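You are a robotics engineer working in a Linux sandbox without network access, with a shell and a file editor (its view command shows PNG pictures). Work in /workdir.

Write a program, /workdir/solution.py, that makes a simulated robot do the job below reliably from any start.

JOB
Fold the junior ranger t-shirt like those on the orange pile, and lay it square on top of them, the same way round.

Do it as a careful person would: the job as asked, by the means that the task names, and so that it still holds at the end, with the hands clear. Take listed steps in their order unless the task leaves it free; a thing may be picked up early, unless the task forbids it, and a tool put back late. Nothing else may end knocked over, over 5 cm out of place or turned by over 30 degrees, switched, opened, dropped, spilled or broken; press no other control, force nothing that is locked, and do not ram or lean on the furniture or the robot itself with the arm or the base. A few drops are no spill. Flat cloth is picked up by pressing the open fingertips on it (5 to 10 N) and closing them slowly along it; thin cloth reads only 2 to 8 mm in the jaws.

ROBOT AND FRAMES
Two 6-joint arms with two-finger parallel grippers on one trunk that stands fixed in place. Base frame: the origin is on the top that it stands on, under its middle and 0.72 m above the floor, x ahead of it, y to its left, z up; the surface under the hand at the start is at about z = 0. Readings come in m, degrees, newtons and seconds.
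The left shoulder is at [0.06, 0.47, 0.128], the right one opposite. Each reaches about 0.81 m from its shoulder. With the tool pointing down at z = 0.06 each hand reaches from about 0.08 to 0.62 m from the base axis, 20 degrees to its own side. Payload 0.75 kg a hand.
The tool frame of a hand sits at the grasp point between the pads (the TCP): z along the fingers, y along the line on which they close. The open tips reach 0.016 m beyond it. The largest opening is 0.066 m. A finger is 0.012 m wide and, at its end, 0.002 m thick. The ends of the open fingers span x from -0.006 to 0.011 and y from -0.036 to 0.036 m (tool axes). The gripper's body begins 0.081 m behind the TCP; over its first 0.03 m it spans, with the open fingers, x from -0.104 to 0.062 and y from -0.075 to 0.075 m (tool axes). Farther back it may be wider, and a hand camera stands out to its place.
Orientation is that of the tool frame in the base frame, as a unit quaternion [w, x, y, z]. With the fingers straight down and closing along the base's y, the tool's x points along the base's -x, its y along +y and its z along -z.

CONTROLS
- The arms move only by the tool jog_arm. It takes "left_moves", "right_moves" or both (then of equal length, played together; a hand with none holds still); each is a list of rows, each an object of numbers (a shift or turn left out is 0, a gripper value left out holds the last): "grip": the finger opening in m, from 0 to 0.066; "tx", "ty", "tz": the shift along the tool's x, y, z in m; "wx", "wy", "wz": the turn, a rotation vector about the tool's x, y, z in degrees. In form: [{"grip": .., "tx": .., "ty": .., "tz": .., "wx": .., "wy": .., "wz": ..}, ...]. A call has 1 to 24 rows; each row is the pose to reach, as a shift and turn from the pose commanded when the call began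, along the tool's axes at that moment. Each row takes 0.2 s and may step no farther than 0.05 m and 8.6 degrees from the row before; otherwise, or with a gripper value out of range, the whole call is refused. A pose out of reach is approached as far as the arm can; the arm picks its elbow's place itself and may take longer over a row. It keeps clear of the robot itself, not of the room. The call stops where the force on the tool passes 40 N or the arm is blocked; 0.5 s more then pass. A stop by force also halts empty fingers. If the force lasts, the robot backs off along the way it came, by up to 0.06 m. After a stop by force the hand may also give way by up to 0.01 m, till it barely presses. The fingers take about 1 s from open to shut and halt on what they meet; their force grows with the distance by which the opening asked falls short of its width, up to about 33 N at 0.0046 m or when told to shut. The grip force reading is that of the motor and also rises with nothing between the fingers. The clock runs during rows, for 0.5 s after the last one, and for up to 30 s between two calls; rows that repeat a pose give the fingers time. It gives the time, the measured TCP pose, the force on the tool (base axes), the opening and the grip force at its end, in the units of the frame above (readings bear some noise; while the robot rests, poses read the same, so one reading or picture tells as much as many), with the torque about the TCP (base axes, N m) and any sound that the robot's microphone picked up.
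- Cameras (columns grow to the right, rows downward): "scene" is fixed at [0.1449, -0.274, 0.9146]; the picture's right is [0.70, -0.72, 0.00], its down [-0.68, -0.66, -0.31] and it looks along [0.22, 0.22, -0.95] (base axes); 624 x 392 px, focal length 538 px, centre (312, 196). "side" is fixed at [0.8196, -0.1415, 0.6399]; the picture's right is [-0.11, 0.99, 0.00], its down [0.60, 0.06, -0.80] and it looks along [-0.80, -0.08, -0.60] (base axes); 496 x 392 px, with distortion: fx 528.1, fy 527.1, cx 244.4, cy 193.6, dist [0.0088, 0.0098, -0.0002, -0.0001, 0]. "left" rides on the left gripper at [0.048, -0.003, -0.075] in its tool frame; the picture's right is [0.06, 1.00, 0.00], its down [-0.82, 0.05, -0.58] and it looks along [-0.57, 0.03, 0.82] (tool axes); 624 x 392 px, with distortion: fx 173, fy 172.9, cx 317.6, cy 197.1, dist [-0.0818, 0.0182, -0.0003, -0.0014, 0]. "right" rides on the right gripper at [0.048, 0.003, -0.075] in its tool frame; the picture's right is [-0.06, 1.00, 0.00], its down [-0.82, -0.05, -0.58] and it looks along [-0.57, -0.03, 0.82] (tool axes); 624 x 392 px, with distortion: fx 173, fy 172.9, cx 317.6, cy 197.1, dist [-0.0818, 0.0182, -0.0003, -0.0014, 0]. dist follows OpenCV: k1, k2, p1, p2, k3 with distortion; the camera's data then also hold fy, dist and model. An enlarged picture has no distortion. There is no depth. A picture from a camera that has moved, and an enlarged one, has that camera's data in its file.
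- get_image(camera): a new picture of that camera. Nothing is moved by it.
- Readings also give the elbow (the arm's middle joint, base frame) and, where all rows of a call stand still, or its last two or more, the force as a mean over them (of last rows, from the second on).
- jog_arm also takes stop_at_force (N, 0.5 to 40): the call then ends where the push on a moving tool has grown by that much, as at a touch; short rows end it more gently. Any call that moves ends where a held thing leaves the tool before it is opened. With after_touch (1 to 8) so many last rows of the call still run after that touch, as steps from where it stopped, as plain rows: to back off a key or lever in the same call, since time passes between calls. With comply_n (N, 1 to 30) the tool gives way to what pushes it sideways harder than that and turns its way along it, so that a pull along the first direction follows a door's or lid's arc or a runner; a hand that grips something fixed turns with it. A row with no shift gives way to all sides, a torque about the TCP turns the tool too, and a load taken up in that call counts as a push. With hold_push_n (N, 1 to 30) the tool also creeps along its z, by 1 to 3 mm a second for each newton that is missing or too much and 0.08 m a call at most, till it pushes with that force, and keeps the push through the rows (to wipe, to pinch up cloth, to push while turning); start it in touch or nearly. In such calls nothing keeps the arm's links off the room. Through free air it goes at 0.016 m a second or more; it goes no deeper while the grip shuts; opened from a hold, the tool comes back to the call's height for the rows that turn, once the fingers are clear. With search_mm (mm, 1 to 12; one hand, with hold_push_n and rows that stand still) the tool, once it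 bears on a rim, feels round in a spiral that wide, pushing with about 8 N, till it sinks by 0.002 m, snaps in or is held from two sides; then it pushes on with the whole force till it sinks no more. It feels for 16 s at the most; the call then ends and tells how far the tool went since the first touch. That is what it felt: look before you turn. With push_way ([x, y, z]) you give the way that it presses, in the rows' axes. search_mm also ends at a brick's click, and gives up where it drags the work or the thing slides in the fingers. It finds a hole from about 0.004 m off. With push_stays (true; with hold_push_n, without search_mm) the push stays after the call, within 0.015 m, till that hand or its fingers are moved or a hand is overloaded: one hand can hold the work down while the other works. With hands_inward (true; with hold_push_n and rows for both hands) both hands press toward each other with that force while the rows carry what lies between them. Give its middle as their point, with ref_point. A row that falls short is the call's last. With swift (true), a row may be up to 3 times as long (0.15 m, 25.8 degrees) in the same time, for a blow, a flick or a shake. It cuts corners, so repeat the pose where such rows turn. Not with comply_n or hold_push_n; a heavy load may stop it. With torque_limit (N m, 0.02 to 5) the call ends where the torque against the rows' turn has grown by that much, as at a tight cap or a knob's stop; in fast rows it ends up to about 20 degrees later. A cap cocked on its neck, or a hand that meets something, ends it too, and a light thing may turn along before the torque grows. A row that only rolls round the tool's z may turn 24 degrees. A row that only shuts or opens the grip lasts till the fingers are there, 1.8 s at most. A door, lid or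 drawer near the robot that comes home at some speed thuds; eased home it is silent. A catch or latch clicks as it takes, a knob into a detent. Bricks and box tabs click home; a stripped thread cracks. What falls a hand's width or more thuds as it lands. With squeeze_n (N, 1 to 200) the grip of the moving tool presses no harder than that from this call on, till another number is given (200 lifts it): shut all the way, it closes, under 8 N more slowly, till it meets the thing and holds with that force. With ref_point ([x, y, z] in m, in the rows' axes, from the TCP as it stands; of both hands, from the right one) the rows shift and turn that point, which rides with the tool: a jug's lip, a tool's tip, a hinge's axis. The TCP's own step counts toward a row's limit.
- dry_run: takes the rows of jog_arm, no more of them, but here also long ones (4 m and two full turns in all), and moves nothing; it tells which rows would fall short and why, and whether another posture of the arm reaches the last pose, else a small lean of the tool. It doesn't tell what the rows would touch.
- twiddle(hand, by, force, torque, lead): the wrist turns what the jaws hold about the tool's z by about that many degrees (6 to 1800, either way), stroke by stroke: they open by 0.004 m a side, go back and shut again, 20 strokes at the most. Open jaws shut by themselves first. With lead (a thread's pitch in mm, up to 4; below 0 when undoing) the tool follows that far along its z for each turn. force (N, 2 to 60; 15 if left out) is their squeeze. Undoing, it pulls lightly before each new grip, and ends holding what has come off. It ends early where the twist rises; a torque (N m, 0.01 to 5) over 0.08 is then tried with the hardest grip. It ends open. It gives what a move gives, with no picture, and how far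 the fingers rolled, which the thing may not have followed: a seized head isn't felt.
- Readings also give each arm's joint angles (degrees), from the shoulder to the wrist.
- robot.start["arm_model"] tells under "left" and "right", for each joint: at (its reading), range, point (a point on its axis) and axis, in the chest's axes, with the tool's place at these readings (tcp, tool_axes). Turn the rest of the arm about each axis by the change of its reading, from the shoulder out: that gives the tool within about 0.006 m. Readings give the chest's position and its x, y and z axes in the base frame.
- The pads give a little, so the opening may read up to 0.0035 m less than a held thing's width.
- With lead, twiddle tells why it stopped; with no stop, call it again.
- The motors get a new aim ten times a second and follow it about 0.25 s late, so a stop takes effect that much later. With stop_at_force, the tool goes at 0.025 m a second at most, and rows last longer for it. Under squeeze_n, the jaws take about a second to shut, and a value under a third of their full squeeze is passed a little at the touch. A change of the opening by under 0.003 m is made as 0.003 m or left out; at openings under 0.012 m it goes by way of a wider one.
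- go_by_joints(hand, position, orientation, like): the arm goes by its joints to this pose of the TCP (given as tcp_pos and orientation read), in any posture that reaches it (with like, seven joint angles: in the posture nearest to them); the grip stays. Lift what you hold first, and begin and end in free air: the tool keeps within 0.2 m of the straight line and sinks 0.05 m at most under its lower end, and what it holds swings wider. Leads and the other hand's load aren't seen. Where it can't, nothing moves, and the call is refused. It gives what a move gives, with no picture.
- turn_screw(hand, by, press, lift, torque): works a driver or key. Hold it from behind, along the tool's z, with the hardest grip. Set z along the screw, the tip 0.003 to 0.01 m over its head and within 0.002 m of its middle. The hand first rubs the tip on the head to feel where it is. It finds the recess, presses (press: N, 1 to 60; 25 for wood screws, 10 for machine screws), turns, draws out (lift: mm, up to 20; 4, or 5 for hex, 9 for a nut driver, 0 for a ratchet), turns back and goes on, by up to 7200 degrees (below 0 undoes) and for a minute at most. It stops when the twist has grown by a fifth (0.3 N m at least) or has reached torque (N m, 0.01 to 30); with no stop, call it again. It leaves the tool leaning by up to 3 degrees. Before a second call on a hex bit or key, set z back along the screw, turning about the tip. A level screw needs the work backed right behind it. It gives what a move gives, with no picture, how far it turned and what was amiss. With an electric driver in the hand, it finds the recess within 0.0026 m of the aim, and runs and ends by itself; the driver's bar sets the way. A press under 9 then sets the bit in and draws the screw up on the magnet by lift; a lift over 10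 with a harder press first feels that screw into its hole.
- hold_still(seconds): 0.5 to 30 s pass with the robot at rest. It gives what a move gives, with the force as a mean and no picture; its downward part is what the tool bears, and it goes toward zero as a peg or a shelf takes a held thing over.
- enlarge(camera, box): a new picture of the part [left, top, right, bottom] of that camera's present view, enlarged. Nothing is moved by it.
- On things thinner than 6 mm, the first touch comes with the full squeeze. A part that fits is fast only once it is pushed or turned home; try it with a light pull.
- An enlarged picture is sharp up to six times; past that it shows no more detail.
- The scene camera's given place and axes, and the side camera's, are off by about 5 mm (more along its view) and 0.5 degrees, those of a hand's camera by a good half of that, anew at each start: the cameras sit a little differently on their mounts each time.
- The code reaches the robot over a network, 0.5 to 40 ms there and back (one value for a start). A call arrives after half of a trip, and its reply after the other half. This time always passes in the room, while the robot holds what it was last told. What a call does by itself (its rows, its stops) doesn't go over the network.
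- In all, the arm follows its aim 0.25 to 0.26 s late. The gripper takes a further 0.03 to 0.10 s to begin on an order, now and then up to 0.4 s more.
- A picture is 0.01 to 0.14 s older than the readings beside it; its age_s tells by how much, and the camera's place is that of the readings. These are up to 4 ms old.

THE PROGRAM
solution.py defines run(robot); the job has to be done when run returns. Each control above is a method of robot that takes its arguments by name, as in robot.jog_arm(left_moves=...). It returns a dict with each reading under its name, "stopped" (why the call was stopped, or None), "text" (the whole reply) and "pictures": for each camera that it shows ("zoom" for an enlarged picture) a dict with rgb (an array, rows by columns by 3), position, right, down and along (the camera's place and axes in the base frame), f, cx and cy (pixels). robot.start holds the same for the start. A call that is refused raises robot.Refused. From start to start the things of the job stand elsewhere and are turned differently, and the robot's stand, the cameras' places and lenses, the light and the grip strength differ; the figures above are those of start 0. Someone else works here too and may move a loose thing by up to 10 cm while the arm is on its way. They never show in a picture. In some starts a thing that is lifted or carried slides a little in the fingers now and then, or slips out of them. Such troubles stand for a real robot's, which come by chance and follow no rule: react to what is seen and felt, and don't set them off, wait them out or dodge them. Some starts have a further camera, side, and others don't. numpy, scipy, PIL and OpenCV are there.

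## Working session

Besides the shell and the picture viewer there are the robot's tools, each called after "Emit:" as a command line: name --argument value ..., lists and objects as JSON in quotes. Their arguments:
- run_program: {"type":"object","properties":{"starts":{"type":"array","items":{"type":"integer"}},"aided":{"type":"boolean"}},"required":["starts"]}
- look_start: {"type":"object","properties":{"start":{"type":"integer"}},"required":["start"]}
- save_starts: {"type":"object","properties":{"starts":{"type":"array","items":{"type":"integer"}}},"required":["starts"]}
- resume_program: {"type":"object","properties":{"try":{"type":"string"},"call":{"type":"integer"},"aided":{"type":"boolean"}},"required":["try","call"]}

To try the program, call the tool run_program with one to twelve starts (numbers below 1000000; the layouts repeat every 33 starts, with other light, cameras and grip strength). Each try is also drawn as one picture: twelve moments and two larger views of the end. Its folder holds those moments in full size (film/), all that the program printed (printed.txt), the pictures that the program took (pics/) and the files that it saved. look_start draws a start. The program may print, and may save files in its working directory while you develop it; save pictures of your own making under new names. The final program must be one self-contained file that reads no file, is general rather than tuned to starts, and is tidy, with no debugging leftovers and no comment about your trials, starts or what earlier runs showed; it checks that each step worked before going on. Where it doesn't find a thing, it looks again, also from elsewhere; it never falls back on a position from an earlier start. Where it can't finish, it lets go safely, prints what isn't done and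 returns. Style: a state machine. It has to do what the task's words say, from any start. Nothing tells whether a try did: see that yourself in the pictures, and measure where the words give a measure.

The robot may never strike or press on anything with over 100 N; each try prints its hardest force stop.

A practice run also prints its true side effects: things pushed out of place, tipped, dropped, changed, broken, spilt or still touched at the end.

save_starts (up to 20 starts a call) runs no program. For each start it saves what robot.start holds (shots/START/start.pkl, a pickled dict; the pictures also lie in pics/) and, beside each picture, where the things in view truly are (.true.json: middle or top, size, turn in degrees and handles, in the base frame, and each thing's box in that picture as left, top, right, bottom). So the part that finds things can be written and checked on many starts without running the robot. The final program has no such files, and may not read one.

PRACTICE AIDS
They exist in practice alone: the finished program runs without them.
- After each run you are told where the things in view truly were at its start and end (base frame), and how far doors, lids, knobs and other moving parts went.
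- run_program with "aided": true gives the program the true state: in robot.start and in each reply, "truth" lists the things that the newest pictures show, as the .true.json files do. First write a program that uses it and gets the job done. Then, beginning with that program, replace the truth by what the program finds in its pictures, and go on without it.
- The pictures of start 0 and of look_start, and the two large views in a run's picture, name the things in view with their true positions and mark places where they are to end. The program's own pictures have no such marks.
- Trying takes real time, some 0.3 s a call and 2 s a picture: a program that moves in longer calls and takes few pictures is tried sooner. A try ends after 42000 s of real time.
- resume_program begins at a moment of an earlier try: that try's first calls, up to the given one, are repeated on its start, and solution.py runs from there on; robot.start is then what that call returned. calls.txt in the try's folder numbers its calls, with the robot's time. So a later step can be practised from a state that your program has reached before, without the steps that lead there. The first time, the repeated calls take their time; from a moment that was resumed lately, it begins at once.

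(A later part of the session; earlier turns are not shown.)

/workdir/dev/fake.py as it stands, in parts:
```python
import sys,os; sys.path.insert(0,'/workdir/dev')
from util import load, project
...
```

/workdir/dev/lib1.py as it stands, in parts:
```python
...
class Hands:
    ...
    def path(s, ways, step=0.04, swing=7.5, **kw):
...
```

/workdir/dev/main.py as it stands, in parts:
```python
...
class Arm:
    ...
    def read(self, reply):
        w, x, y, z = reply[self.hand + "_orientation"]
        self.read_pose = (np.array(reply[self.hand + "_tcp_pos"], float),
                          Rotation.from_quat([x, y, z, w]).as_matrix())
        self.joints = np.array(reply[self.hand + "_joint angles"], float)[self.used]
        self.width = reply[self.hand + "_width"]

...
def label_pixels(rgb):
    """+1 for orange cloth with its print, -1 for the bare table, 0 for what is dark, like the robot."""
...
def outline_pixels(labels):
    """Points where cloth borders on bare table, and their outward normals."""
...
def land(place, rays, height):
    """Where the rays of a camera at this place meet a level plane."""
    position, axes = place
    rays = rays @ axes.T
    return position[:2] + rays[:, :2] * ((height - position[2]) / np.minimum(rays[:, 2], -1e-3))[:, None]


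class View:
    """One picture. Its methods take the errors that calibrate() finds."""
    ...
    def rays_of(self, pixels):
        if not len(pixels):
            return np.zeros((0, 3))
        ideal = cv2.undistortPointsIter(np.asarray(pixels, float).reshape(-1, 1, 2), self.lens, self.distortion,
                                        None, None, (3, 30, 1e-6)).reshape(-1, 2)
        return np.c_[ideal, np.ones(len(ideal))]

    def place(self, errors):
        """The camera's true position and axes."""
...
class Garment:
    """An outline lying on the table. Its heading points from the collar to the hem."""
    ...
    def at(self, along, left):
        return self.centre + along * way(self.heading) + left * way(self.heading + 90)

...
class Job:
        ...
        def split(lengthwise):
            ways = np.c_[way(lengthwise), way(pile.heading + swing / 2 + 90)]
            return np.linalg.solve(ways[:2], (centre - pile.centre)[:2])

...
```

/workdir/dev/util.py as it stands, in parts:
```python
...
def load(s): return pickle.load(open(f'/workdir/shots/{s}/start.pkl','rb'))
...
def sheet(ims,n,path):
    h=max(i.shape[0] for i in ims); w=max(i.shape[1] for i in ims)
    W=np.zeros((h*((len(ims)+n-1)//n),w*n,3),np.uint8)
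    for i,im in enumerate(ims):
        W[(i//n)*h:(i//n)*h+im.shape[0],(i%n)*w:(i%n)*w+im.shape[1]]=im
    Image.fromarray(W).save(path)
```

```bash
cd /workdir; for s in 1 16; do echo == $s; sed -n '/STATE fetch/,$p' runs/010_start$s/log.txt | grep -vE "^ +(File|raise|self|state|return|_p|try|Job|if )|Traceback|\^" | cut -c1-260; done; echo == 6; cut -c1-200 runs/010_start6/log.txt
```

```text
== 1
STATE fetch_pile
[ 909 52] fetch_pil  | l [0.296 0.315 0.343] e[-3  5 13] F[-4  4 -7] w65.9 d-6
  LOC [15] c[0.291 0.327] h22.1 L0.223 W0.178 t0.042 sup0.89 sh0.83 0.1s [([0.283, 0.332], 112.0), ([0.286, 0.329], 110.0)]
  PUSH [180.      0.022   0.   ]
[ 912 55] fetch_pil  | l [0.444 0.391 0.141] e[-3  1 14] F[-10   1  -1] w65.9 d-6
[ 914 57] fetch_pil  | l [0.448 0.39  0.066] e[ 1  0 17] F[1 0 4] w65.9 d-6
[ 916 58] fetch_pil  | l [0.387 0.367 0.018] e[ 0  1 -7] F[11 -2 -2] w65.9 d-6
[ 918 60] fetch_pil  | l [0.423 0.381 0.133] e[ -3   0 -14] F[ 2  0 -6] w65.9 d-6
  expect c[0.271 0.319] h22.1 L0.223 W0.178 t0.042 sup0.89 sh0.83
[ 921 63] fetch_pil  | l [0.278 0.304 0.322] e[-1  4 -8] F[ 2  0 -5] w65.9 d-6
  LOC [16] c[0.265 0.316] h24.9 L0.222 W0.178 t0.042 sup0.90 sh0.84 0.1s [([0.258, 0.321], 115.0), ([0.26, 0.32], 113.0)]
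  PUSH [-90.      0.198 -12.886]
[ 923 65] fetch_pil  | l [0.213 0.443 0.124] e[-1  0 -4] F[ 6 -2  3] w65.9 d-6
[ 925 66] fetch_pil  | l [0.213 0.444 0.097] e[-1  0 46] F[0 1 5] w65.9 d-6
[ 925 67] fetch_pil  | l [0.213 0.444 0.097] e[-100  212   71] F[ 0 -1  3] w65.9 d-6
[ 926 68] fetch_pil  | l [0.213 0.444 0.097] e[-91 171 -50] F[1 0 5] w65.9 d-6
  expect c[0.327 0.129] h12.0 L0.222 W0.178 t0.042 sup0.90 sh0.84
[ 927 70] fetch_pil  | l [0.305 0.231 0.168] e[ -26  121 -162] F[-5  7 -3] w65.9 d-6
  LOC [17] None 0.1s [([0.258, 0.321], 115.0), ([0.26, 0.32], 113.0)]
[ 930 71] fetch_pil  | l [0.268 0.416 0.311] e[-62  66 -49] F[ 0  0 -4] w65.9 d-6 | r [ 0.329 -0.401  0.358] e[-1 -1 -2] F[-7 -2 -8] w65.6 d-2
  LOC [17, 18, 19, 20] c[0.268 0.307] h24.2 L0.220 W0.163 t0.042 sup0.72 sh0.57 0.1s [([0.258, 0.321], 115.0), ([0.26, 0.32], 113.0)]
  PUSH [-90.      0.188 -12.186]
[ 935 73] fetch_pil  | l [0.106 0.56  0.169] e[-115  131   41] F[ 2 -1  4] w65.9 d-6
[ 935 74] fetch_pil  | l [0.106 0.563 0.167] e[-115  133  116] F[ 2 -3  5] w65.9 d-6
[ 937 76] fetch_pil  | l [0.106 0.563 0.167] e[-208  339  141] F[ 2 -2  4] w65.9 d-6
[ 939 77] fetch_pil  | l [0.136 0.495 0.264] e[-169  230  118] F[-2  3 -6] w65.9 d-6
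  expect c[0.326 0.128] h12.0 L0.220 W0.163 t0.042 sup0.72 sh0.57
[ 940 79] fetch_pil  | l [0.235 0.356 0.243] e[-95 248 -87] F[-5  6 -4] w65.9 d-6
  LOC [21] c[0.267 0.312] h25.4 L0.212 W0.178 t0.042 sup0.74 sh0.94 0.1s [([0.258, 0.321], 115.0), ([0.26, 0.32], 113.0)]
  PUSH [-90.      0.194 -13.381]
[ 942 80] fetch_pil  | l [0.231 0.362 0.243] e[ 16 -78 115] F[ 6 -6  1] w65.9 d-6
[ 943 81] fetch_pil  | l [0.212 0.411 0.19 ] e[ -3 -29 139] F[ 5 -6  1] w65.9 d-6
[ 946 84] fetch_pil  | l [0.184 0.511 0.106] e[-131  279   81] F[ 5 -8  5] w66.0 d-6
[ 948 86] fetch_pil  | l [0.217 0.421 0.182] e[-90 148  35] F[-5  5 -2] w65.9 d-6
  expect c[0.329 0.129] h12.0 L0.212 W0.178 t0.042 sup0.74 sh0.94
[ 949 88] fetch_pil  | l [0.327 0.259 0.095] e[  -6  150 -235] F[-7  9  1] w65.9 d-6
  LOC [22] None 0.1s [([0.258, 0.321], 115.0), ([0.26, 0.32], 113.0)]
[ 951 88] fetch_pil  | l [0.325 0.262 0.096] e[  -5  -88 -264] F[  8 -10  -5] w65.9 d-6 | r [ 0.33  -0.401  0.36 ] e[ 0 -1  0] F[-3  0 -3] w65.6 d-2
  LOC [22, 23, 24, 25] None 0.1s [([0.258, 0.321], 115.0), ([0.26, 0.32], 113.0)]
[ 956 90] fetch_pil stopped in row 3 (left hand): the force on the tool passed its limit at 61 N (the readings are from after the stop); the commanded pose is now the measured one | l [0.337 0.253 0.062] e[   7  103 -298] F[ 5 -7  1] w65.9 d-6 | r [ 0.333 -0.3
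    extra = next(more, None)
                    right=[self.right.reach(np.array([0.33, -y - 0.05, 0.36]), 90)])
<run_path>.Trouble: a move was stopped (stopped in row 3 (left hand): the force on the tool passed its limit at 61 N (the readings are from after the stop); the commanded pose is now the measured one)

== 16
STATE fetch_pile
[ 843 49] fetch_pil  | l [0.335 0.361 0.343] e[-4  4 13] F[-7  2 -8] w66.0 d1
  LOC [15] c[0.346 0.376] h-19.5 L0.180 W0.147 t0.105 sup0.97 sh0.86 0.1s [([0.338, 0.371], 71.0), ([0.34, 0.365], 68.0)]
  PUSH [180.      0.042   0.   ]
[ 847 52] fetch_pil  | l [0.479 0.33  0.205] e[-4  2 14] F[-14   5  -7] w66.0 d1
[ 849 54] fetch_pil  | l [0.482 0.327 0.069] e[-3 -1 20] F[2 0 4] w66.0 d1
[ 853 56] fetch_pil  | l [0.405 0.354 0.014] e[  0  -1 -12] F[12 -5 -3] w66.0 d1
[ 855 59] fetch_pil  | l [0.445 0.343 0.193] e[  0   1 -16] F[ 0 -1 -5] w66.0 d1
  expect c[0.307 0.39 ] h-19.5 L0.180 W0.147 t0.105 sup0.97 sh0.86
[ 857 62] fetch_pil  | l [0.303 0.376 0.323] e[ 2  4 -7] F[ 7 -3  5] w66.0 d1
  LOC [16] c[0.286 0.401] h-18.5 L0.179 W0.145 t0.105 sup0.96 sh0.85 0.1s [([0.275, 0.397], 72.0), ([0.276, 0.393], 69.0)]
  PUSH [-90.      0.288  30.509]
[ 861 63] fetch_pil  | l [0.32  0.529 0.184] e[ 0  3 -6] F[0 0 4] w66.0 d1
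[ 862 65] fetch_pil  | l [0.322 0.526 0.045] e[ 3  0 -5] F[1 2 4] w66.0 d1
[ 871 70] fetch_pil stopped in row 23 (left hand): the force on the tool passed its limit at 40 N (the readings are from after the stop); the commanded pose is now the measured one | l [0.244 0.245 0.029] e[-1 44  3] F[ 0 -2 -2] w66.0 d1
    def _push(s,*a): _log('  PUSH',np.array(a)); _pp(s,*a); _log('  expect',_g(s.pile))
<run_path>.Trouble: a move was stopped (stopped in row 23 (left hand): the force on the tool passed its limit at 40 N (the readings are from after the stop); the commanded pose is now the measured one)

== 6
6 {'low': 0.15, 'over': 0.035}
STATE survey
[   3 3] survey  | l [0.299 0.504 0.294] e[-1  4 -6] F[-5 -3 -7] w65.9 d0 | r [ 0.328 -0.519  0.222] e[-2  1  2] F[1 0 5] w65.9 d0
  LOC [0] c[ 0.284 -0.101] h11.9 L0.453 W0.336 t0.004 sup1.00 sh0.97 0.3s [([0.264, -0.101], None)]
[   6 6] survey  | l [0.29  0.096 0.143] e[-4  1  3] F[-5  8 -3] w65.9 d0 | r [ 0.258 -0.283  0.141] e[-3 -3  1] F[-5 -5 -1] w65.9 d0
[  12 9] survey  | l [0.432 0.039 0.092] e[-2  1  2] F[-13  14  -3] w65.9 d0 | r [ 0.132 -0.084  0.091] e[ 0 -2  1] F[-1 -9 -2] w65.9 d0
[  16 10] survey  | l [0.435 0.041 0.15 ] e[1 3 0] F[-7  7 -1] w65.9 d0 | r [ 0.132 -0.084  0.141] e[ 0 -2 -9] F[ 1  2 -5] w65.9 d0
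  LOC [0, 1, 2, 3, 4] c[ 0.272 -0.095] h12.6 L0.447 W0.333 t0.004 sup1.00 sh0.95 0.2s [([0.264, -0.101], None)]
STATE measure_pile
[  20 13] measure_p  | l [0.301 0.503 0.288] e[  1   3 -12] F[ 2  1 -5] w65.9 d0 | r [ 0.33  -0.518  0.215] e[ 0  2 -5] F[-6  1 -5] w65.9 d0
  LOC [5, 6] c[0.342 0.329] h-9.3 L0.208 W0.175 t0.042 sup0.87 sh0.74 0.3s [([0.347, 0.326], 80.0), ([0.349, 0.327], 78.0)]
[  24 14] measure_p  | l [0.346 0.372 0.325] e[-2  3 -5] F[-7  3 -7] w65.9 d0
[  26 16] measure_p  | l [0.331 0.264 0.328] e[ 1  5 -2] F[-5  3 -3] w65.9 d0
  LOC [7, 8, 5] c[0.34  0.329] h-9.1 L0.232 W0.181 t0.021 sup0.95 sh0.61 0.3s [([0.347, 0.326], 80.0), ([0.349, 0.327], 78.0)]
  LOC [7, 8, 5] c[0.34 0.33] h-9.4 L0.217 W0.175 t0.042 sup0.98 sh0.80 0.3s [([0.347, 0.326], 80.0), ([0.349, 0.327], 78.0)]
  LOC [7, 8, 5] c[0.34  0.332] h-10.7 L0.204 W0.174 t0.063 sup0.98 sh0.58 0.3s [([0.347, 0.326], 80.0), ([0.349, 0.327], 78.0)]
  LOC [7, 8, 5] c[0.34  0.334] h-9.7 L0.194 W0.171 t0.084 sup0.97 sh0.59 0.3s [([0.347, 0.326], 80.0), ([0.349, 0.327], 78.0)]
  LOC [7, 8, 5] c[0.34  0.336] h-9.5 L0.181 W0.166 t0.105 sup0.95 sh0.66 0.3s [([0.347, 0.326], 80.0), ([0.349, 0.327], 78.0)]
STATE take_middle
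[  33 19] take_midd  | l [0.241 0.051 0.141] e[-1  4  1] F[-4 10 -1] w65.9 d0 | r [ 0.302 -0.243  0.14 ] e[-4 -6  0] F[-5 -5 -1] w65.9 d0
  LOC [9, 10, 11] c[ 0.272 -0.095] h12.7 L0.448 W0.332 t0.004 sup0.99 sh0.96 0.2s [([0.264, -0.101], None)]
[  38 21] take_midd  | l [0.243 0.044 0.036] e[ 2 -2  6] F[ 1 -1  4] w40.0 d0 | r [ 0.307 -0.238  0.034] e[ 1 -1  4] F[1 1 4] w40.0 d0
[ 132 24] take_midd  | l [0.244 0.041 0.019] e F[ 0  3 10] w40.0 d0 | r [ 0.308 -0.236  0.02 ] e F[ 1  0 11] w40.0 d0
[ 480 30] take_midd  | l [0.241 0.039 0.018] e F[-2  3 12] w4.2 d1 | r [ 0.307 -0.235  0.018] e F[ 2  2 12] w3.9 d2
[ 519 31] take_midd  | l [0.239 0.047 0.039] e[ -3   1 -34] F[ 2 -2 -6] w4.1 d1 | r [ 0.302 -0.239  0.05 ] e[ -4  -2 -23] F[ 1  2 -6] w3.8 d2
STATE halve
[ 591 33] halve  | l [0.243 0.041 0.289] e[ 0  1 11] F[ -7  14 -11] w4.1 d1 | r [ 0.302 -0.238  0.283] e[-3 -2  4] F[-6 -4 -6] w3.8 d2
[ 715 37] halve  | l [ 0.125 -0.268  0.267] e[0 0 9] F[-1 20 -5] w3.9 d1 | r [ 0.406 -0.285  0.272] e[-2 -2  9] F[-2 -1  3] w3.6 d2
[ 787 39] halve  | l [ 0.128 -0.151  0.119] e[-1 -1 -3] F[  2 -19  -2] w3.8 d1 | r [ 0.41  -0.162  0.127] e[-3 -1  5] F[-11 -13  -2] w3.6 d2
[ 885 42] halve  | l [ 0.135 -0.03   0.035] e[2 1 6] F[  3 -12  -4] w3.8 d1 | r [ 0.419 -0.045  0.031] e[ 3 -2  1] F[-11 -15   1] w3.6 d2
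[ 938 43] halve  | l [ 0.135 -0.03   0.035] e F[ 1 -9 -5] w29.8 d1 | r [ 0.418 -0.045  0.031] e F[-10 -14  -2] w29.5 d2
[ 959 45] halve  | l [ 0.137 -0.012  0.139] e[3 3 6] F[ 1  3 -5] w29.8 d1 | r [ 0.416 -0.036  0.125] e[  3   0 -14] F[13 17  2] w29.5 d2
[ 962 49] halve  | l [0.297 0.5   0.308] e[-3  0  8] F[-6 -2 -7] w65.8 d1 | r [ 0.329 -0.52   0.214] e[-1  0 -6] F[ 4 -1 -4] w65.7 d2
  LOC [12, 13, 14] c[ 0.274 -0.138] h87.6 L0.228 W0.328 t0.010 sup0.63 sh0.73 0.1s [([0.272, -0.129], None)]
STATE fetch_pile
[ 966 51] fetch_pil  | l [0.333 0.314 0.342] e[-3  4 12] F[-7  4 -8] w65.8 d1
  LOC [15] c[0.339 0.331] h-8.9 L0.219 W0.175 t0.042 sup0.91 sh0.85 0.1s [([0.347, 0.326], 80.0), ([0.349, 0.327], 78.0)]
  PUSH [180.      0.056   0.   ]
[ 970 54] fetch_pil  | l [0.501 0.305 0.139] e[-2  0 12] F[-17   6  -4] w65.8 d1
[ 971 55] fetch_pil  | l [0.503 0.303 0.066] e[ 0 -2 17] F[1 0 3] w65.8 d1
[ 975 58] fetch_pil  | l [0.407 0.323 0.014] e[  1   2 -11] F[13 -4 -3] w65.8 d1
[ 977 60] fetch_pil  | l [0.445 0.316 0.129] e[ -3   2 -18] F[ 3 -1 -6] w65.8 d1
  expect c[0.284 0.34 ] h-8.9 L0.219 W0.175 t0.042 sup0.91 sh0.85
[ 980 63] fetch_pil  | l [0.284 0.324 0.323] e[ 3  4 -7] F[ 7 -4  3] w65.8 d1
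  LOC [16] c[0.276 0.343] h-6.6 L0.219 W0.176 t0.042 sup0.90 sh0.85 0.1s [([0.284, 0.339], 83.0), ([0.285, 0.342], 80.0)]
  PUSH [-90.      0.223  18.622]
[ 982 65] fetch_pil  | l [0.284 0.49  0.124] e[ 1  3 -3] F[0 0 4] w65.8 d1
[ 983 66] fetch_pil  | l [0.285 0.489 0.045] e[ 2  2 -4] F[1 0 5] w65.8 d1
[ 991 70] fetch_pil  | l [0.251 0.222 0.026] e[-5  3  0] F[-4  6  1] w65.8 d1
[ 993 72] fetch_pil  | l [0.243 0.262 0.14 ] e[-4  2 -6] F[ 1 -2 -6] w65.8 d1
  expect c[0.286 0.121] h12.0 L0.219 W0.176 t0.042 sup0.90 sh0.85
[ 995 74] fetch_pil  | l [0.29  0.107 0.331] e[0 6 1] F[-7 11 -8] w65.8 d1
  LOC [17] c[0.288 0.127] h13.8 L0.219 W0.176 t0.042 sup0.91 sh0.81 0.1s [([0.291, 0.124], 103.0), ([0.29, 0.118], 103.0)]
  PUSH [180.      0.026  -1.8  ]
[ 998 77] fetch_pil  | l [0.449 0.161 0.127] e[-2  3  1] F[-16  10  -3] w65.8 d1
[1000 78] fetch_pil  | l [0.449 0.158 0.055] e[-2  0  5] F[ 2 -1  4] w65.8 d1
[1002 80] fetch_pil  | l [0.391 0.144 0.015] e[  6   5 -10] F[15 -9  0] w65.9 d1
[1004 82] fetch_pil  | l [0.427 0.15  0.129] e[  0   2 -17] F[ 0 -1 -5] w65.8 d1
  expect c[0.262 0.121] h12.0 L0.219 W0.176 t0.042 sup0.91 sh0.81
[1007 85] fetch_pil  | l [0.27  0.101 0.315] e[  4   0 -15] F[ 5 -8  0] w65.8 d1
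  LOC [18] c[0.264 0.12 ] h14.0 L0.219 W0.175 t0.042 sup0.92 sh0.83 0.1s [([0.266, 0.117], 103.0), ([0.265, 0.111], 103.0)]
STATE take_side
[1010 88] take_side  | l [0.296 0.502 0.288] e[ -4   2 -12] F[-5 -2 -7] w65.8 d1 | r [ 0.33  -0.52   0.218] e[ 0  0 -2] F[-5  1 -4] w65.7 d2
[1012 90] take_side  | l [0.268 0.106 0.324] e[ 0  6 -6] F[-5 11 -8] w65.8 d1
  LOC [19, 20] c[0.263 0.119] h14.3 L0.216 W0.175 t0.042 sup0.95 sh0.84 0.1s [([0.266, 0.117], 103.0), ([0.265, 0.111], 103.0)]
  LOC [19] c[ 0.274 -0.138] h87.6 L0.229 W0.329 t0.010 sup0.62 sh0.80 0.1s [([0.272, -0.129], None)]
[1017 95] take_side  | l [ 0.369 -0.005  0.126] e[-1  4 -4] F[-9 14 -3] w65.8 d1 | r [ 0.358 -0.254  0.13 ] e[-1 -2  0] F[-6 -4 -1] w65.7 d2
  LOC [21, 22, 23] c[ 0.273 -0.138] h87.3 L0.227 W0.329 t0.010 sup0.66 sh0.59 0.1s [([0.272, -0.129], None)]
[1028 97] take_side  | l [ 0.372 -0.043  0.035] e[3 1 1] F[ 1 -1  4] w65.8 d1 | r [ 0.364 -0.22   0.038] e[ 3 -1  5] F[1 0 5] w65.7 d2
[1118 100] take_side  | l [ 0.375 -0.05   0.02 ] e F[-8 14 12] w65.9 d1 | r [ 0.367 -0.214  0.021] e F[ 1 -1 12] w65.8 d2
[1368 106] take_side  | l [ 0.371 -0.057  0.019] e F[-4  6 13] w7.6 d1 | r [ 0.363 -0.209  0.02 ] e F[-3 -1 12] w6.4 d4
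[1403 108] take_side  | l [ 0.369 -0.049  0.037] e[ -1  -5 -41] F[ 4 -6  0] w7.1 d1 | r [ 0.358 -0.216  0.047] e[ -4   3 -29] F[ 0  0 -6] w6.3 d4
STATE stack
[1499 110] stack  | l [ 0.301 -0.01   0.397] e[ 1  2 -6] F[  5 -11   6] w7.1 d1 | r [ 0.297 -0.174  0.41 ] e[ 1 -6  5] F[ -5  -8 -13] w6.3 d4
[1617 114] stack  | l [0.363 0.052 0.419] e[1 7 6] F[-11  10 -13] w6.9 d1 | r [ 0.215 -0.005  0.419] e[ 0 -3  6] F[ -3 -13 -12] w6.2 d4
[1758 117] stack  | l [0.31  0.26  0.202] e[1 4 2] F[ 9 -8  3] w6.9 d1 | r [0.165 0.209 0.2  ] e[ 4 -5  2] F[ -3 -19  -4] w6.2 d4
[1866 119] stack  | l [0.342 0.13  0.151] e[-1  6  7] F[-10  12  -3] w6.9 d1 | r [0.195 0.08  0.138] e[ 1 -3 -4] F[ 4 13 -2] w6.2 d4
[1997 122] stack  | l [0.362 0.055 0.08 ] e[ 3 -2  0] F[-3  6  1] w6.9 d1 | r [0.21  0.018 0.081] e[-2  2  3] F[ 5 10 -3] w6.2 d4
[2093 124] stack  | l [0.362 0.054 0.08 ] e F[ 2 -3  3] w29.8 d1 | r [0.21  0.017 0.08 ] e F[-2 -2 -1] w30.2 d4
[2166 126] stack  | l [0.366 0.046 0.172] e[  1  -4 -16] F[ 15 -19   5] w29.8 d1 | r [ 0.21  -0.005  0.191] e[ 0 -2  9] F[-2 -9 -3] w30.2 d4
STATE inspect
[2172 128] inspect  | r [ 0.324 -0.517  0.227] e[-6  3  7] F[-6  2 -4] w30.2 d4
[2175 132] inspect  | l [0.284 0.048 0.34 ] e[  4  -4 -10] F[  5 -12   7] w65.8 d1
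[2177 133] inspect  | l [0.259 0.144 0.344] e[ 3 -4 -6] F[  7 -12   8] w65.8 d1
  LOC [24, 25] c[0.256 0.109] h13.7 L0.225 W0.194 t0.063 sup0.95 sh0.80 0.1s [([0.266, 0.117], 103.0), ([0.265, 0.111], 103.0)]
STATE return_pile
  PUSH [ 90.      0.096 -13.733]
[2180 135] return_pi  | l [ 0.273 -0.037  0.148] e[ 0  1 -1] F[-7 17 -6] w65.8 d1
[2181 136] return_pi  | l [ 0.276 -0.041  0.051] e[ 2 -1  0] F[-7 19 -1] w65.8 d1
[2255 139] return_pi  | l [0.226 0.092 0.017] e[ 0 -1 -9] F[  5 -13  -4] w65.8 d1
[2313 141] return_pi  | l [0.227 0.05  0.152] e[  1  -1 -15] F[ 1 -2 -6] w65.8 d1
  expect c[0.244 0.204] h-0.0 L0.225 W0.194 t0.063 sup0.95 sh0.80
[2314 142] return_pi  | l [0.245 0.182 0.323] e[ 1 -2 -7] F[ 4 -6  2] w65.8 d1
  LOC [26] c[0.247 0.191] h-1.4 L0.224 W0.189 t0.063 sup0.95 sh0.80 0.1s [([0.262, 0.198], 87.0), ([0.262, 0.198], 87.0)]
  PUSH [0.   0.08 0.  ]
[2317 146] return_pi  | l [0.079 0.194 0.148] e[ 0 -1  1] F[0 0 4] w65.8 d1
[2319 147] return_pi  | l [0.079 0.192 0.051] e[ 0 -3  1] F[ 0 -1  4] w65.8 d1
[2361 150] return_pi  | l [0.198 0.195 0.023] e[-2  3 -3] F[-3  6  2] w65.8 d1
[2397 152] return_pi  | l [0.159 0.197 0.158] e[  1   4 -10] F[ 2 -1 -6] w65.8 d1
  expect c[0.327 0.189] h-1.4 L0.224 W0.189 t0.063 sup0.95 sh0.80
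[2399 155] return_pi  | l [0.325 0.174 0.326] e[-1  5 -4] F[-7  9 -9] w65.8 d1
  LOC [27] c[0.31  0.193] h-0.9 L0.224 W0.189 t0.063 sup0.96 sh0.83 0.1s [([0.324, 0.199], 87.0), ([0.322, 0.198], 88.0)]
  PUSH [90.     0.139 -8.032]
[2402 156] return_pi  | l [0.299 0.046 0.145] e[-1  3 -3] F[-8 17 -5] w65.8 d1
[2403 158] return_pi  | l [0.301 0.042 0.05 ] e[0 0 1] F[ 1 -2  4] w65.8 d1
[2460 161] return_pi  | l [0.296 0.222 0.016] e[-2 -2 -9] F[  5 -10  -3] w65.8 d1
[2489 163] return_pi  | l [0.292 0.186 0.153] e[  0   3 -15] F[ 1 -1 -5] w65.8 d1
  expect c[0.322 0.331] h-8.9 L0.224 W0.189 t0.063 sup0.96 sh0.83
[2491 164] return_pi  | l [0.318 0.315 0.316] e[ -1   4 -14] F[ 1 -2 -4] w65.8 d1
  LOC [28] c[0.323 0.321] h-10.7 L0.224 W0.189 t0.063 sup0.99 sh0.84 0.1s [([0.343, 0.324], 78.0), ([0.34, 0.327], 78.0)]
STATE finish
[2493 166] finish  | l [0.298 0.504 0.294] e[-2  4 -6] F[1 1 2] w65.8 d1 | r [ 0.327 -0.519  0.229] e[-3  1  9] F[-4  1 -3] w65.9 d4
```

```bash
cd /workdir; cat > dev/rv.py <<'E'
"""helpers for rec.pkl"""
import sys,glob,pickle,types; sys.path.insert(0,'/workdir/dev')
import numpy as np, cv2
from util import sheet
M=types.ModuleType('M'); sys.modules['M']=M; exec(open('/workdir/dev/main.py').read(),M.__dict__)
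np.set_printoptions(suppress=True,precision=3,linewidth=170)
def rec(run,s): return pickle.load(open(f'/workdir/runs/{run}_start{s}/rec.pkl','rb'))
def view(d):
    v=M.View.__new__(M.View); v.__dict__.update(d); v.rgb=cv2.imdecode(d['rgb'],1)
    v.labels=M.label_pixels(v.rgb); p,n=M.outline_pixels(v.labels)
    v.rays,v.rays_out,v.rays_along=(v.rays_of(p+s) for s in (0,n,n[:,::-1]*[1,-1])); return v
def G(d): return d and M.Garment(**{k:v for k,v in d.items() if k in M.Garment.__dataclass_fields__})
def rect(v,errors,g,z,ha=0.17,hb=0.15,res=0.001):
    a,b=np.meshgrid(np.arange(ha,-ha,-res),np.arange(hb,-hb,-res),indexing='ij')
    P=g.at(a[...,None],b[...,None])+z*M.UP; pos,A=v.place(errors); L=(P-pos).reshape(-1,3)@A
    bad=L[:,2]<0.3*np.linalg.norm(L,axis=1); L[bad]=[0,0,1]
    px=cv2.projectPoints(L,np.zeros(3),np.zeros(3),v.lens,v.distortion)[0][:,0]; px[bad]=-10
    im=cv2.remap(v.rgb,px.reshape(*a.shape,2).astype(np.float32),None,cv2.INTER_CUBIC)
    im=np.clip(im*(200/np.percentile(im,95)),0,255).astype(np.uint8)
    to=lambda Q:np.round(np.c_[(hb-Q[:,1])/res,(ha-Q[:,0])/res]).astype(np.int32)
    return im,to
def box(im,to,l,w,col,c=(0,0)): cv2.polylines(im,[to(np.array([[1,1],[1,-1],[-1,-1],[-1,1]])*[l/2,w/2]+c)],True,col,1,cv2.LINE_AA)
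def text(im,t,y=-6): cv2.putText(im,t,(4,im.shape[0]+y if y<0 else y),0,0.42,(0,0,0),3); cv2.putText(im,t,(4,im.shape[0]+y if y<0 else y),0,0.42,(255,255,255),1)
def starts(run): return sorted(int(d.split('start')[-1]) for d in glob.glob(f'/workdir/runs/{run}_start*'))
E
cat > dev/res.py <<'E'
from rv import *
run=sys.argv[1]; ims=[]
for s in list(map(int,sys.argv[2:])) or starts(run):
    try: R=rec(run,s)
    except Exception: continue
    before=[l for l in R['loc'] if l['state']=='take_side' and l['found'] and l['found']['thickness']>0.015]
    after=[d for d in R['views'] if d['state']=='inspect']
    if not before or not after: continue
    g=G(before[-1]['found']); e=before[-1]['errors']
    for d in after[:1]:
        im,to=rect(view(d),e,g,g.thickness+0.014); box(im,to,0.229,0.189,(0,255,255))
        text(im,f'{s}',14); text(im,' '.join(f'{k[:2]}{v*1000 if abs(v)<1 else v:.0f}' for k,v in (R['var'] or {}).items())); ims.append(im)
sheet(ims,4 if len(ims)>6 else 3,'/tmp/a.png')
E
cd dev; python3 res.py 010
```

```text
(no output)
```

View /tmp/a.png

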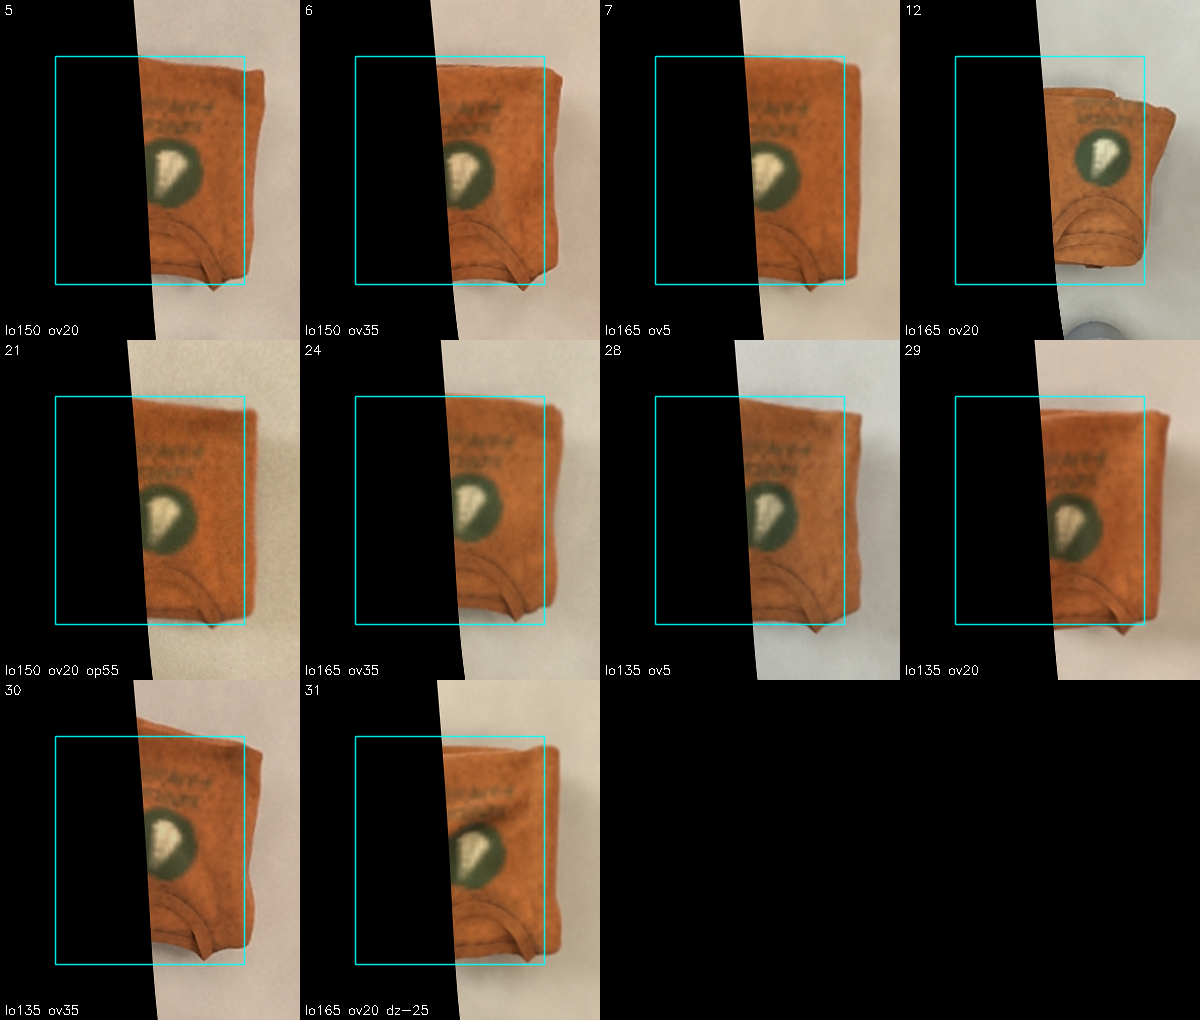

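```bash
cd /workdir/dev; cat > res.py <<'E'
from rv import *
run=sys.argv[1]; ims=[]
for s in list(map(int,sys.argv[2:])) or starts(run):
    try: R=rec(run,s)
    except Exception: continue
    before=[l for l in R['loc'] if l['state']=='take_side' and l['found'] and l['found']['thickness']>0.015]
    after=[d for d in R['views'] if d['state']=='inspect']
    if not before or not after: continue
    g=G(before[-1]['found']); e=before[-1]['errors']
    (a,to),(b,_)=(rect(view(d),e,g,0.042+0.016) for d in after[:2])
    im=b.copy(); im[:,200:]=a[:,200:]; box(im,to,0.229,0.189,(0,255,255))
    text(im,f'{s}',14); text(im,' '.join(f'{k[:2]}{v*1000 if abs(v)<1 else v:.0f}' for k,v in (R['var'] or {}).items())); ims.append(im)
sheet(ims,4 if len(ims)>6 else 3,'/tmp/a.png')
E
python3 res.py 010; cd ..; for s in 1 5 6 7 12 16 21 24 28 29 30 31; do echo -n "$s: "; sed -n '/STATE measure/,/STATE take_m/p' runs/010_start$s/log.txt | grep LOC | tail -5 | grep -oE "L0.[0-9]+|sh[0-9.]+|None" | tr '\n' ' '; echo; done
```

```text
1: L0.235 sh0.63 L0.222 sh0.82 L0.210 sh0.76 L0.197 sh0.74 L0.184 sh0.57 
5: L0.231 sh0.67 L0.217 sh0.79 L0.205 sh0.62 L0.193 sh0.60 L0.182 sh0.57 
6: L0.232 sh0.61 L0.217 sh0.80 L0.204 sh0.58 L0.194 sh0.59 L0.181 sh0.66 
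7: L0.228 sh0.60 L0.218 sh0.80 L0.207 sh0.66 L0.194 sh0.64 L0.182 sh0.60 
12: L0.228 sh0.64 L0.217 sh0.66 L0.206 sh0.66 L0.193 sh0.67 L0.180 sh0.73 
16: L0.230 sh0.75 L0.217 sh0.66 L0.205 sh0.63 L0.192 sh0.62 L0.179 sh0.69 
21: L0.231 sh0.72 L0.218 sh0.83 L0.206 sh0.72 L0.194 sh0.71 L0.180 sh0.69 
24: L0.229 sh0.68 L0.218 sh0.78 L0.205 sh0.63 L0.194 sh0.60 L0.181 sh0.62 
28: L0.228 sh0.72 L0.216 sh0.81 L0.204 sh0.56 L0.192 sh0.63 L0.178 sh0.70 
29: L0.232 sh0.68 L0.220 sh0.82 L0.208 sh0.75 L0.195 sh0.71 L0.182 sh0.63 
30: L0.230 sh0.63 L0.218 sh0.75 L0.205 sh0.61 L0.194 sh0.55 L0.181 sh0.55 
31: L0.231 sh0.62 L0.215 sh0.72 L0.205 sh0.61 L0.193 sh0.66 L0.182 sh0.66 
```

View /tmp/a.png

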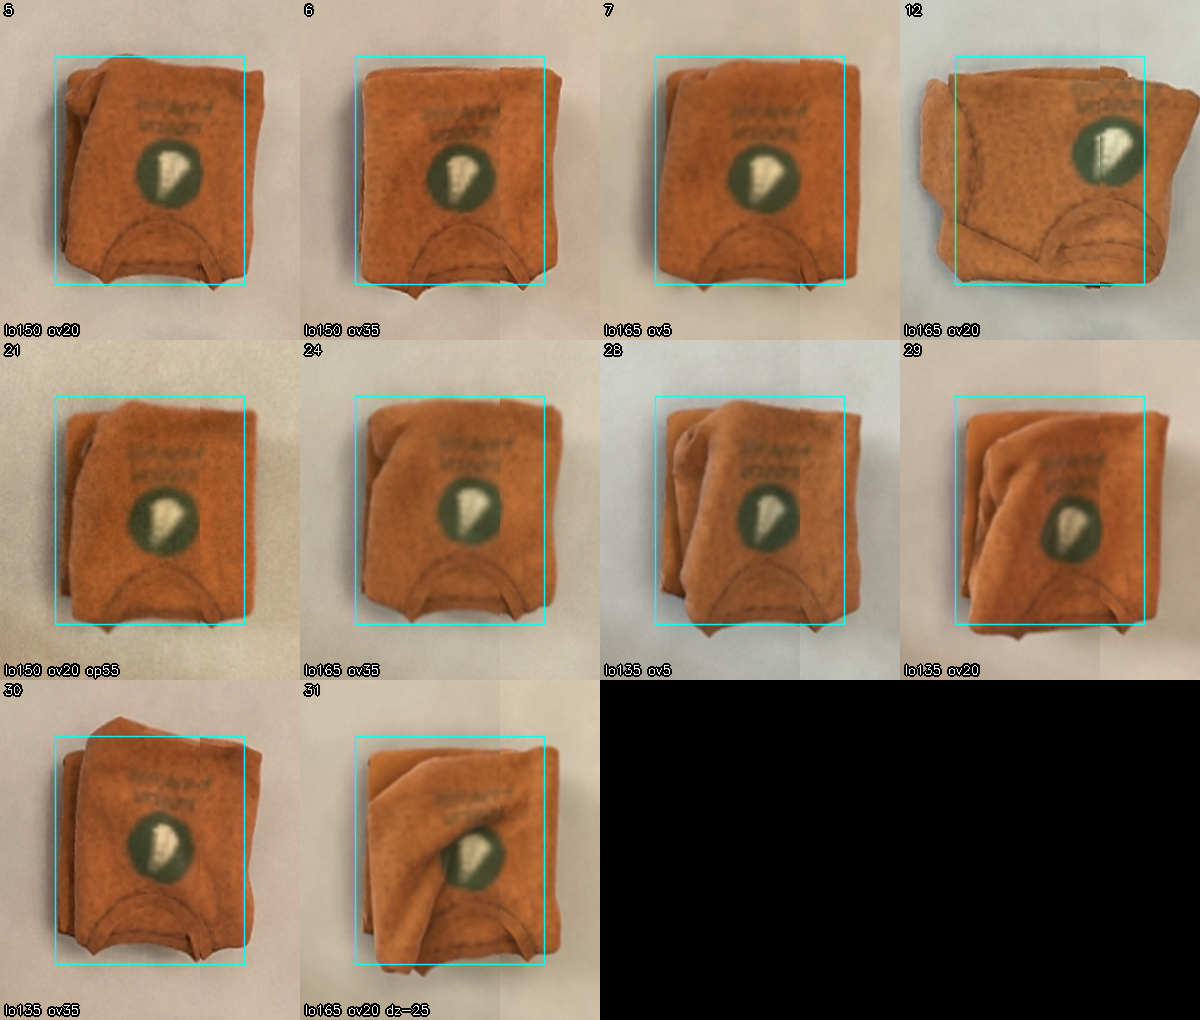

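```bash
cd /workdir/dev; cat > t5.py <<'E'
from rv import *
def logo(v,e,g):
    soft=cv2.GaussianBlur(v.rgb.astype(np.float32),(0,0),0.7)
    r,gr,b=soft[...,0],soft[...,1],soft[...,2]
    k=(r-gr)/(r+gr+20); c=np.median(k[v.labels>0])
    m=((k<0.45*c)&(v.labels>0)).astype(np.uint8)
    best=None
    for con in cv2.findContours(m,cv2.RETR_EXTERNAL,cv2.CHAIN_APPROX_NONE)[0]:
        if len(con)<20: continue
        P=M.land(v.place(e),v.rays_of(cv2.convexHull(con)[:,0]),g.thickness).astype(np.float32)
        mo=cv2.moments(P)
        if mo['m00']<0.001: continue
        c=np.array([mo['m10'],mo['m01']])/mo['m00']; d=np.linalg.norm(c-g.centre[:2])
        if d<0.05: best=(c,2*np.sqrt(mo['m00']/np.pi),mo['m00']/(np.pi*cv2.minEnclosingCircle(P)[1]**2))
    return best
for s in starts('010'):
    R=rec('010',s); L=[l for l in R['loc'] if l['state']=='measure_pile']; g=G(L[0]['found']); e=L[0]['errors']
    ids=L[-1]['ids']+[L[0]['ids'][1]]; V=[view(R['views'][i]) for i in ids]; o=[logo(v,e,g) for v in V]
    def tri(k):
        k=[i for i in k if o[i] is not None]
        if len(k)<2: return np.nan
        S=np.array([(V[i].place(e)[0][:2]-o[i][0])/(V[i].place(e)[0][2]-g.thickness) for i in k]); C=np.array([o[i][0] for i in k])
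        S-=S.mean(0); return g.thickness-np.sum(S*(C-C.mean(0)))/np.sum(S*S)
    print(s,np.array([tri([0,1]),tri([0,1,2]),tri([0,1,3]),tri([0,1,2,3])]),[None if x is None else (round(x[1]*1000),round(x[2],2)) for x in o], (o[0][0]-g.centre[:2]))
E
python3 t5.py; cd ..; python3 - <<'E'
from PIL import Image
im=Image.open('/workdir/runs/010_start16/film.png'); im.crop((0,400,1280,1000)).save('/tmp/a.png')
E
```

```text
1 [0.038 0.038 0.036 0.036] [(63, 0.92), (64, 0.93), None, (63, 0.92)] [0. 0.]
5 [0.034 0.034 0.035 0.035] [(62, 0.92), (63, 0.93), (63, 0.93), (60, 0.87)] [0.004 0.002]
6 [0.033 0.034 0.034 0.035] [(62, 0.91), (63, 0.93), (64, 0.93), (60, 0.91)] [0.004 0.001]
7 [0.03  0.04  0.034 0.038] [(61, 0.91), (63, 0.93), (65, 0.93), (59, 0.9)] [0.005 0.   ]
12 [0.019 0.019 0.025 0.025] [(64, 0.92), (64, 0.92), None, (64, 0.93)] [0.008 0.002]
16 [0.018 0.028 0.024 0.028] [(62, 0.92), (63, 0.92), (64, 0.92), (61, 0.92)] [0.001 0.004]
21 [0.033 0.033 0.035 0.035] [(62, 0.93), (63, 0.94), None, (60, 0.92)] [0.006 0.006]
24 [0.035 0.035 0.039 0.037] [(62, 0.92), (62, 0.93), (64, 0.93), (60, 0.92)] [0.003 0.002]
28 [0.034 0.036 0.034 0.036] [(63, 0.93), (64, 0.93), (65, 0.93), (62, 0.91)] [ 0.004 -0.002]
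29 [0.035 0.035 0.035 0.035] [(62, 0.92), (63, 0.92), None, (61, 0.91)] [0.005 0.003]
30 [0.027 0.034 0.032 0.033] [(61, 0.91), (62, 0.92), (63, 0.91), (59, 0.9)] [-0.001  0.002]
31 [0.027 0.036 0.036 0.037] [(61, 0.9), (63, 0.93), (62, 0.93), (59, 0.88)] [0.005 0.   ]
```

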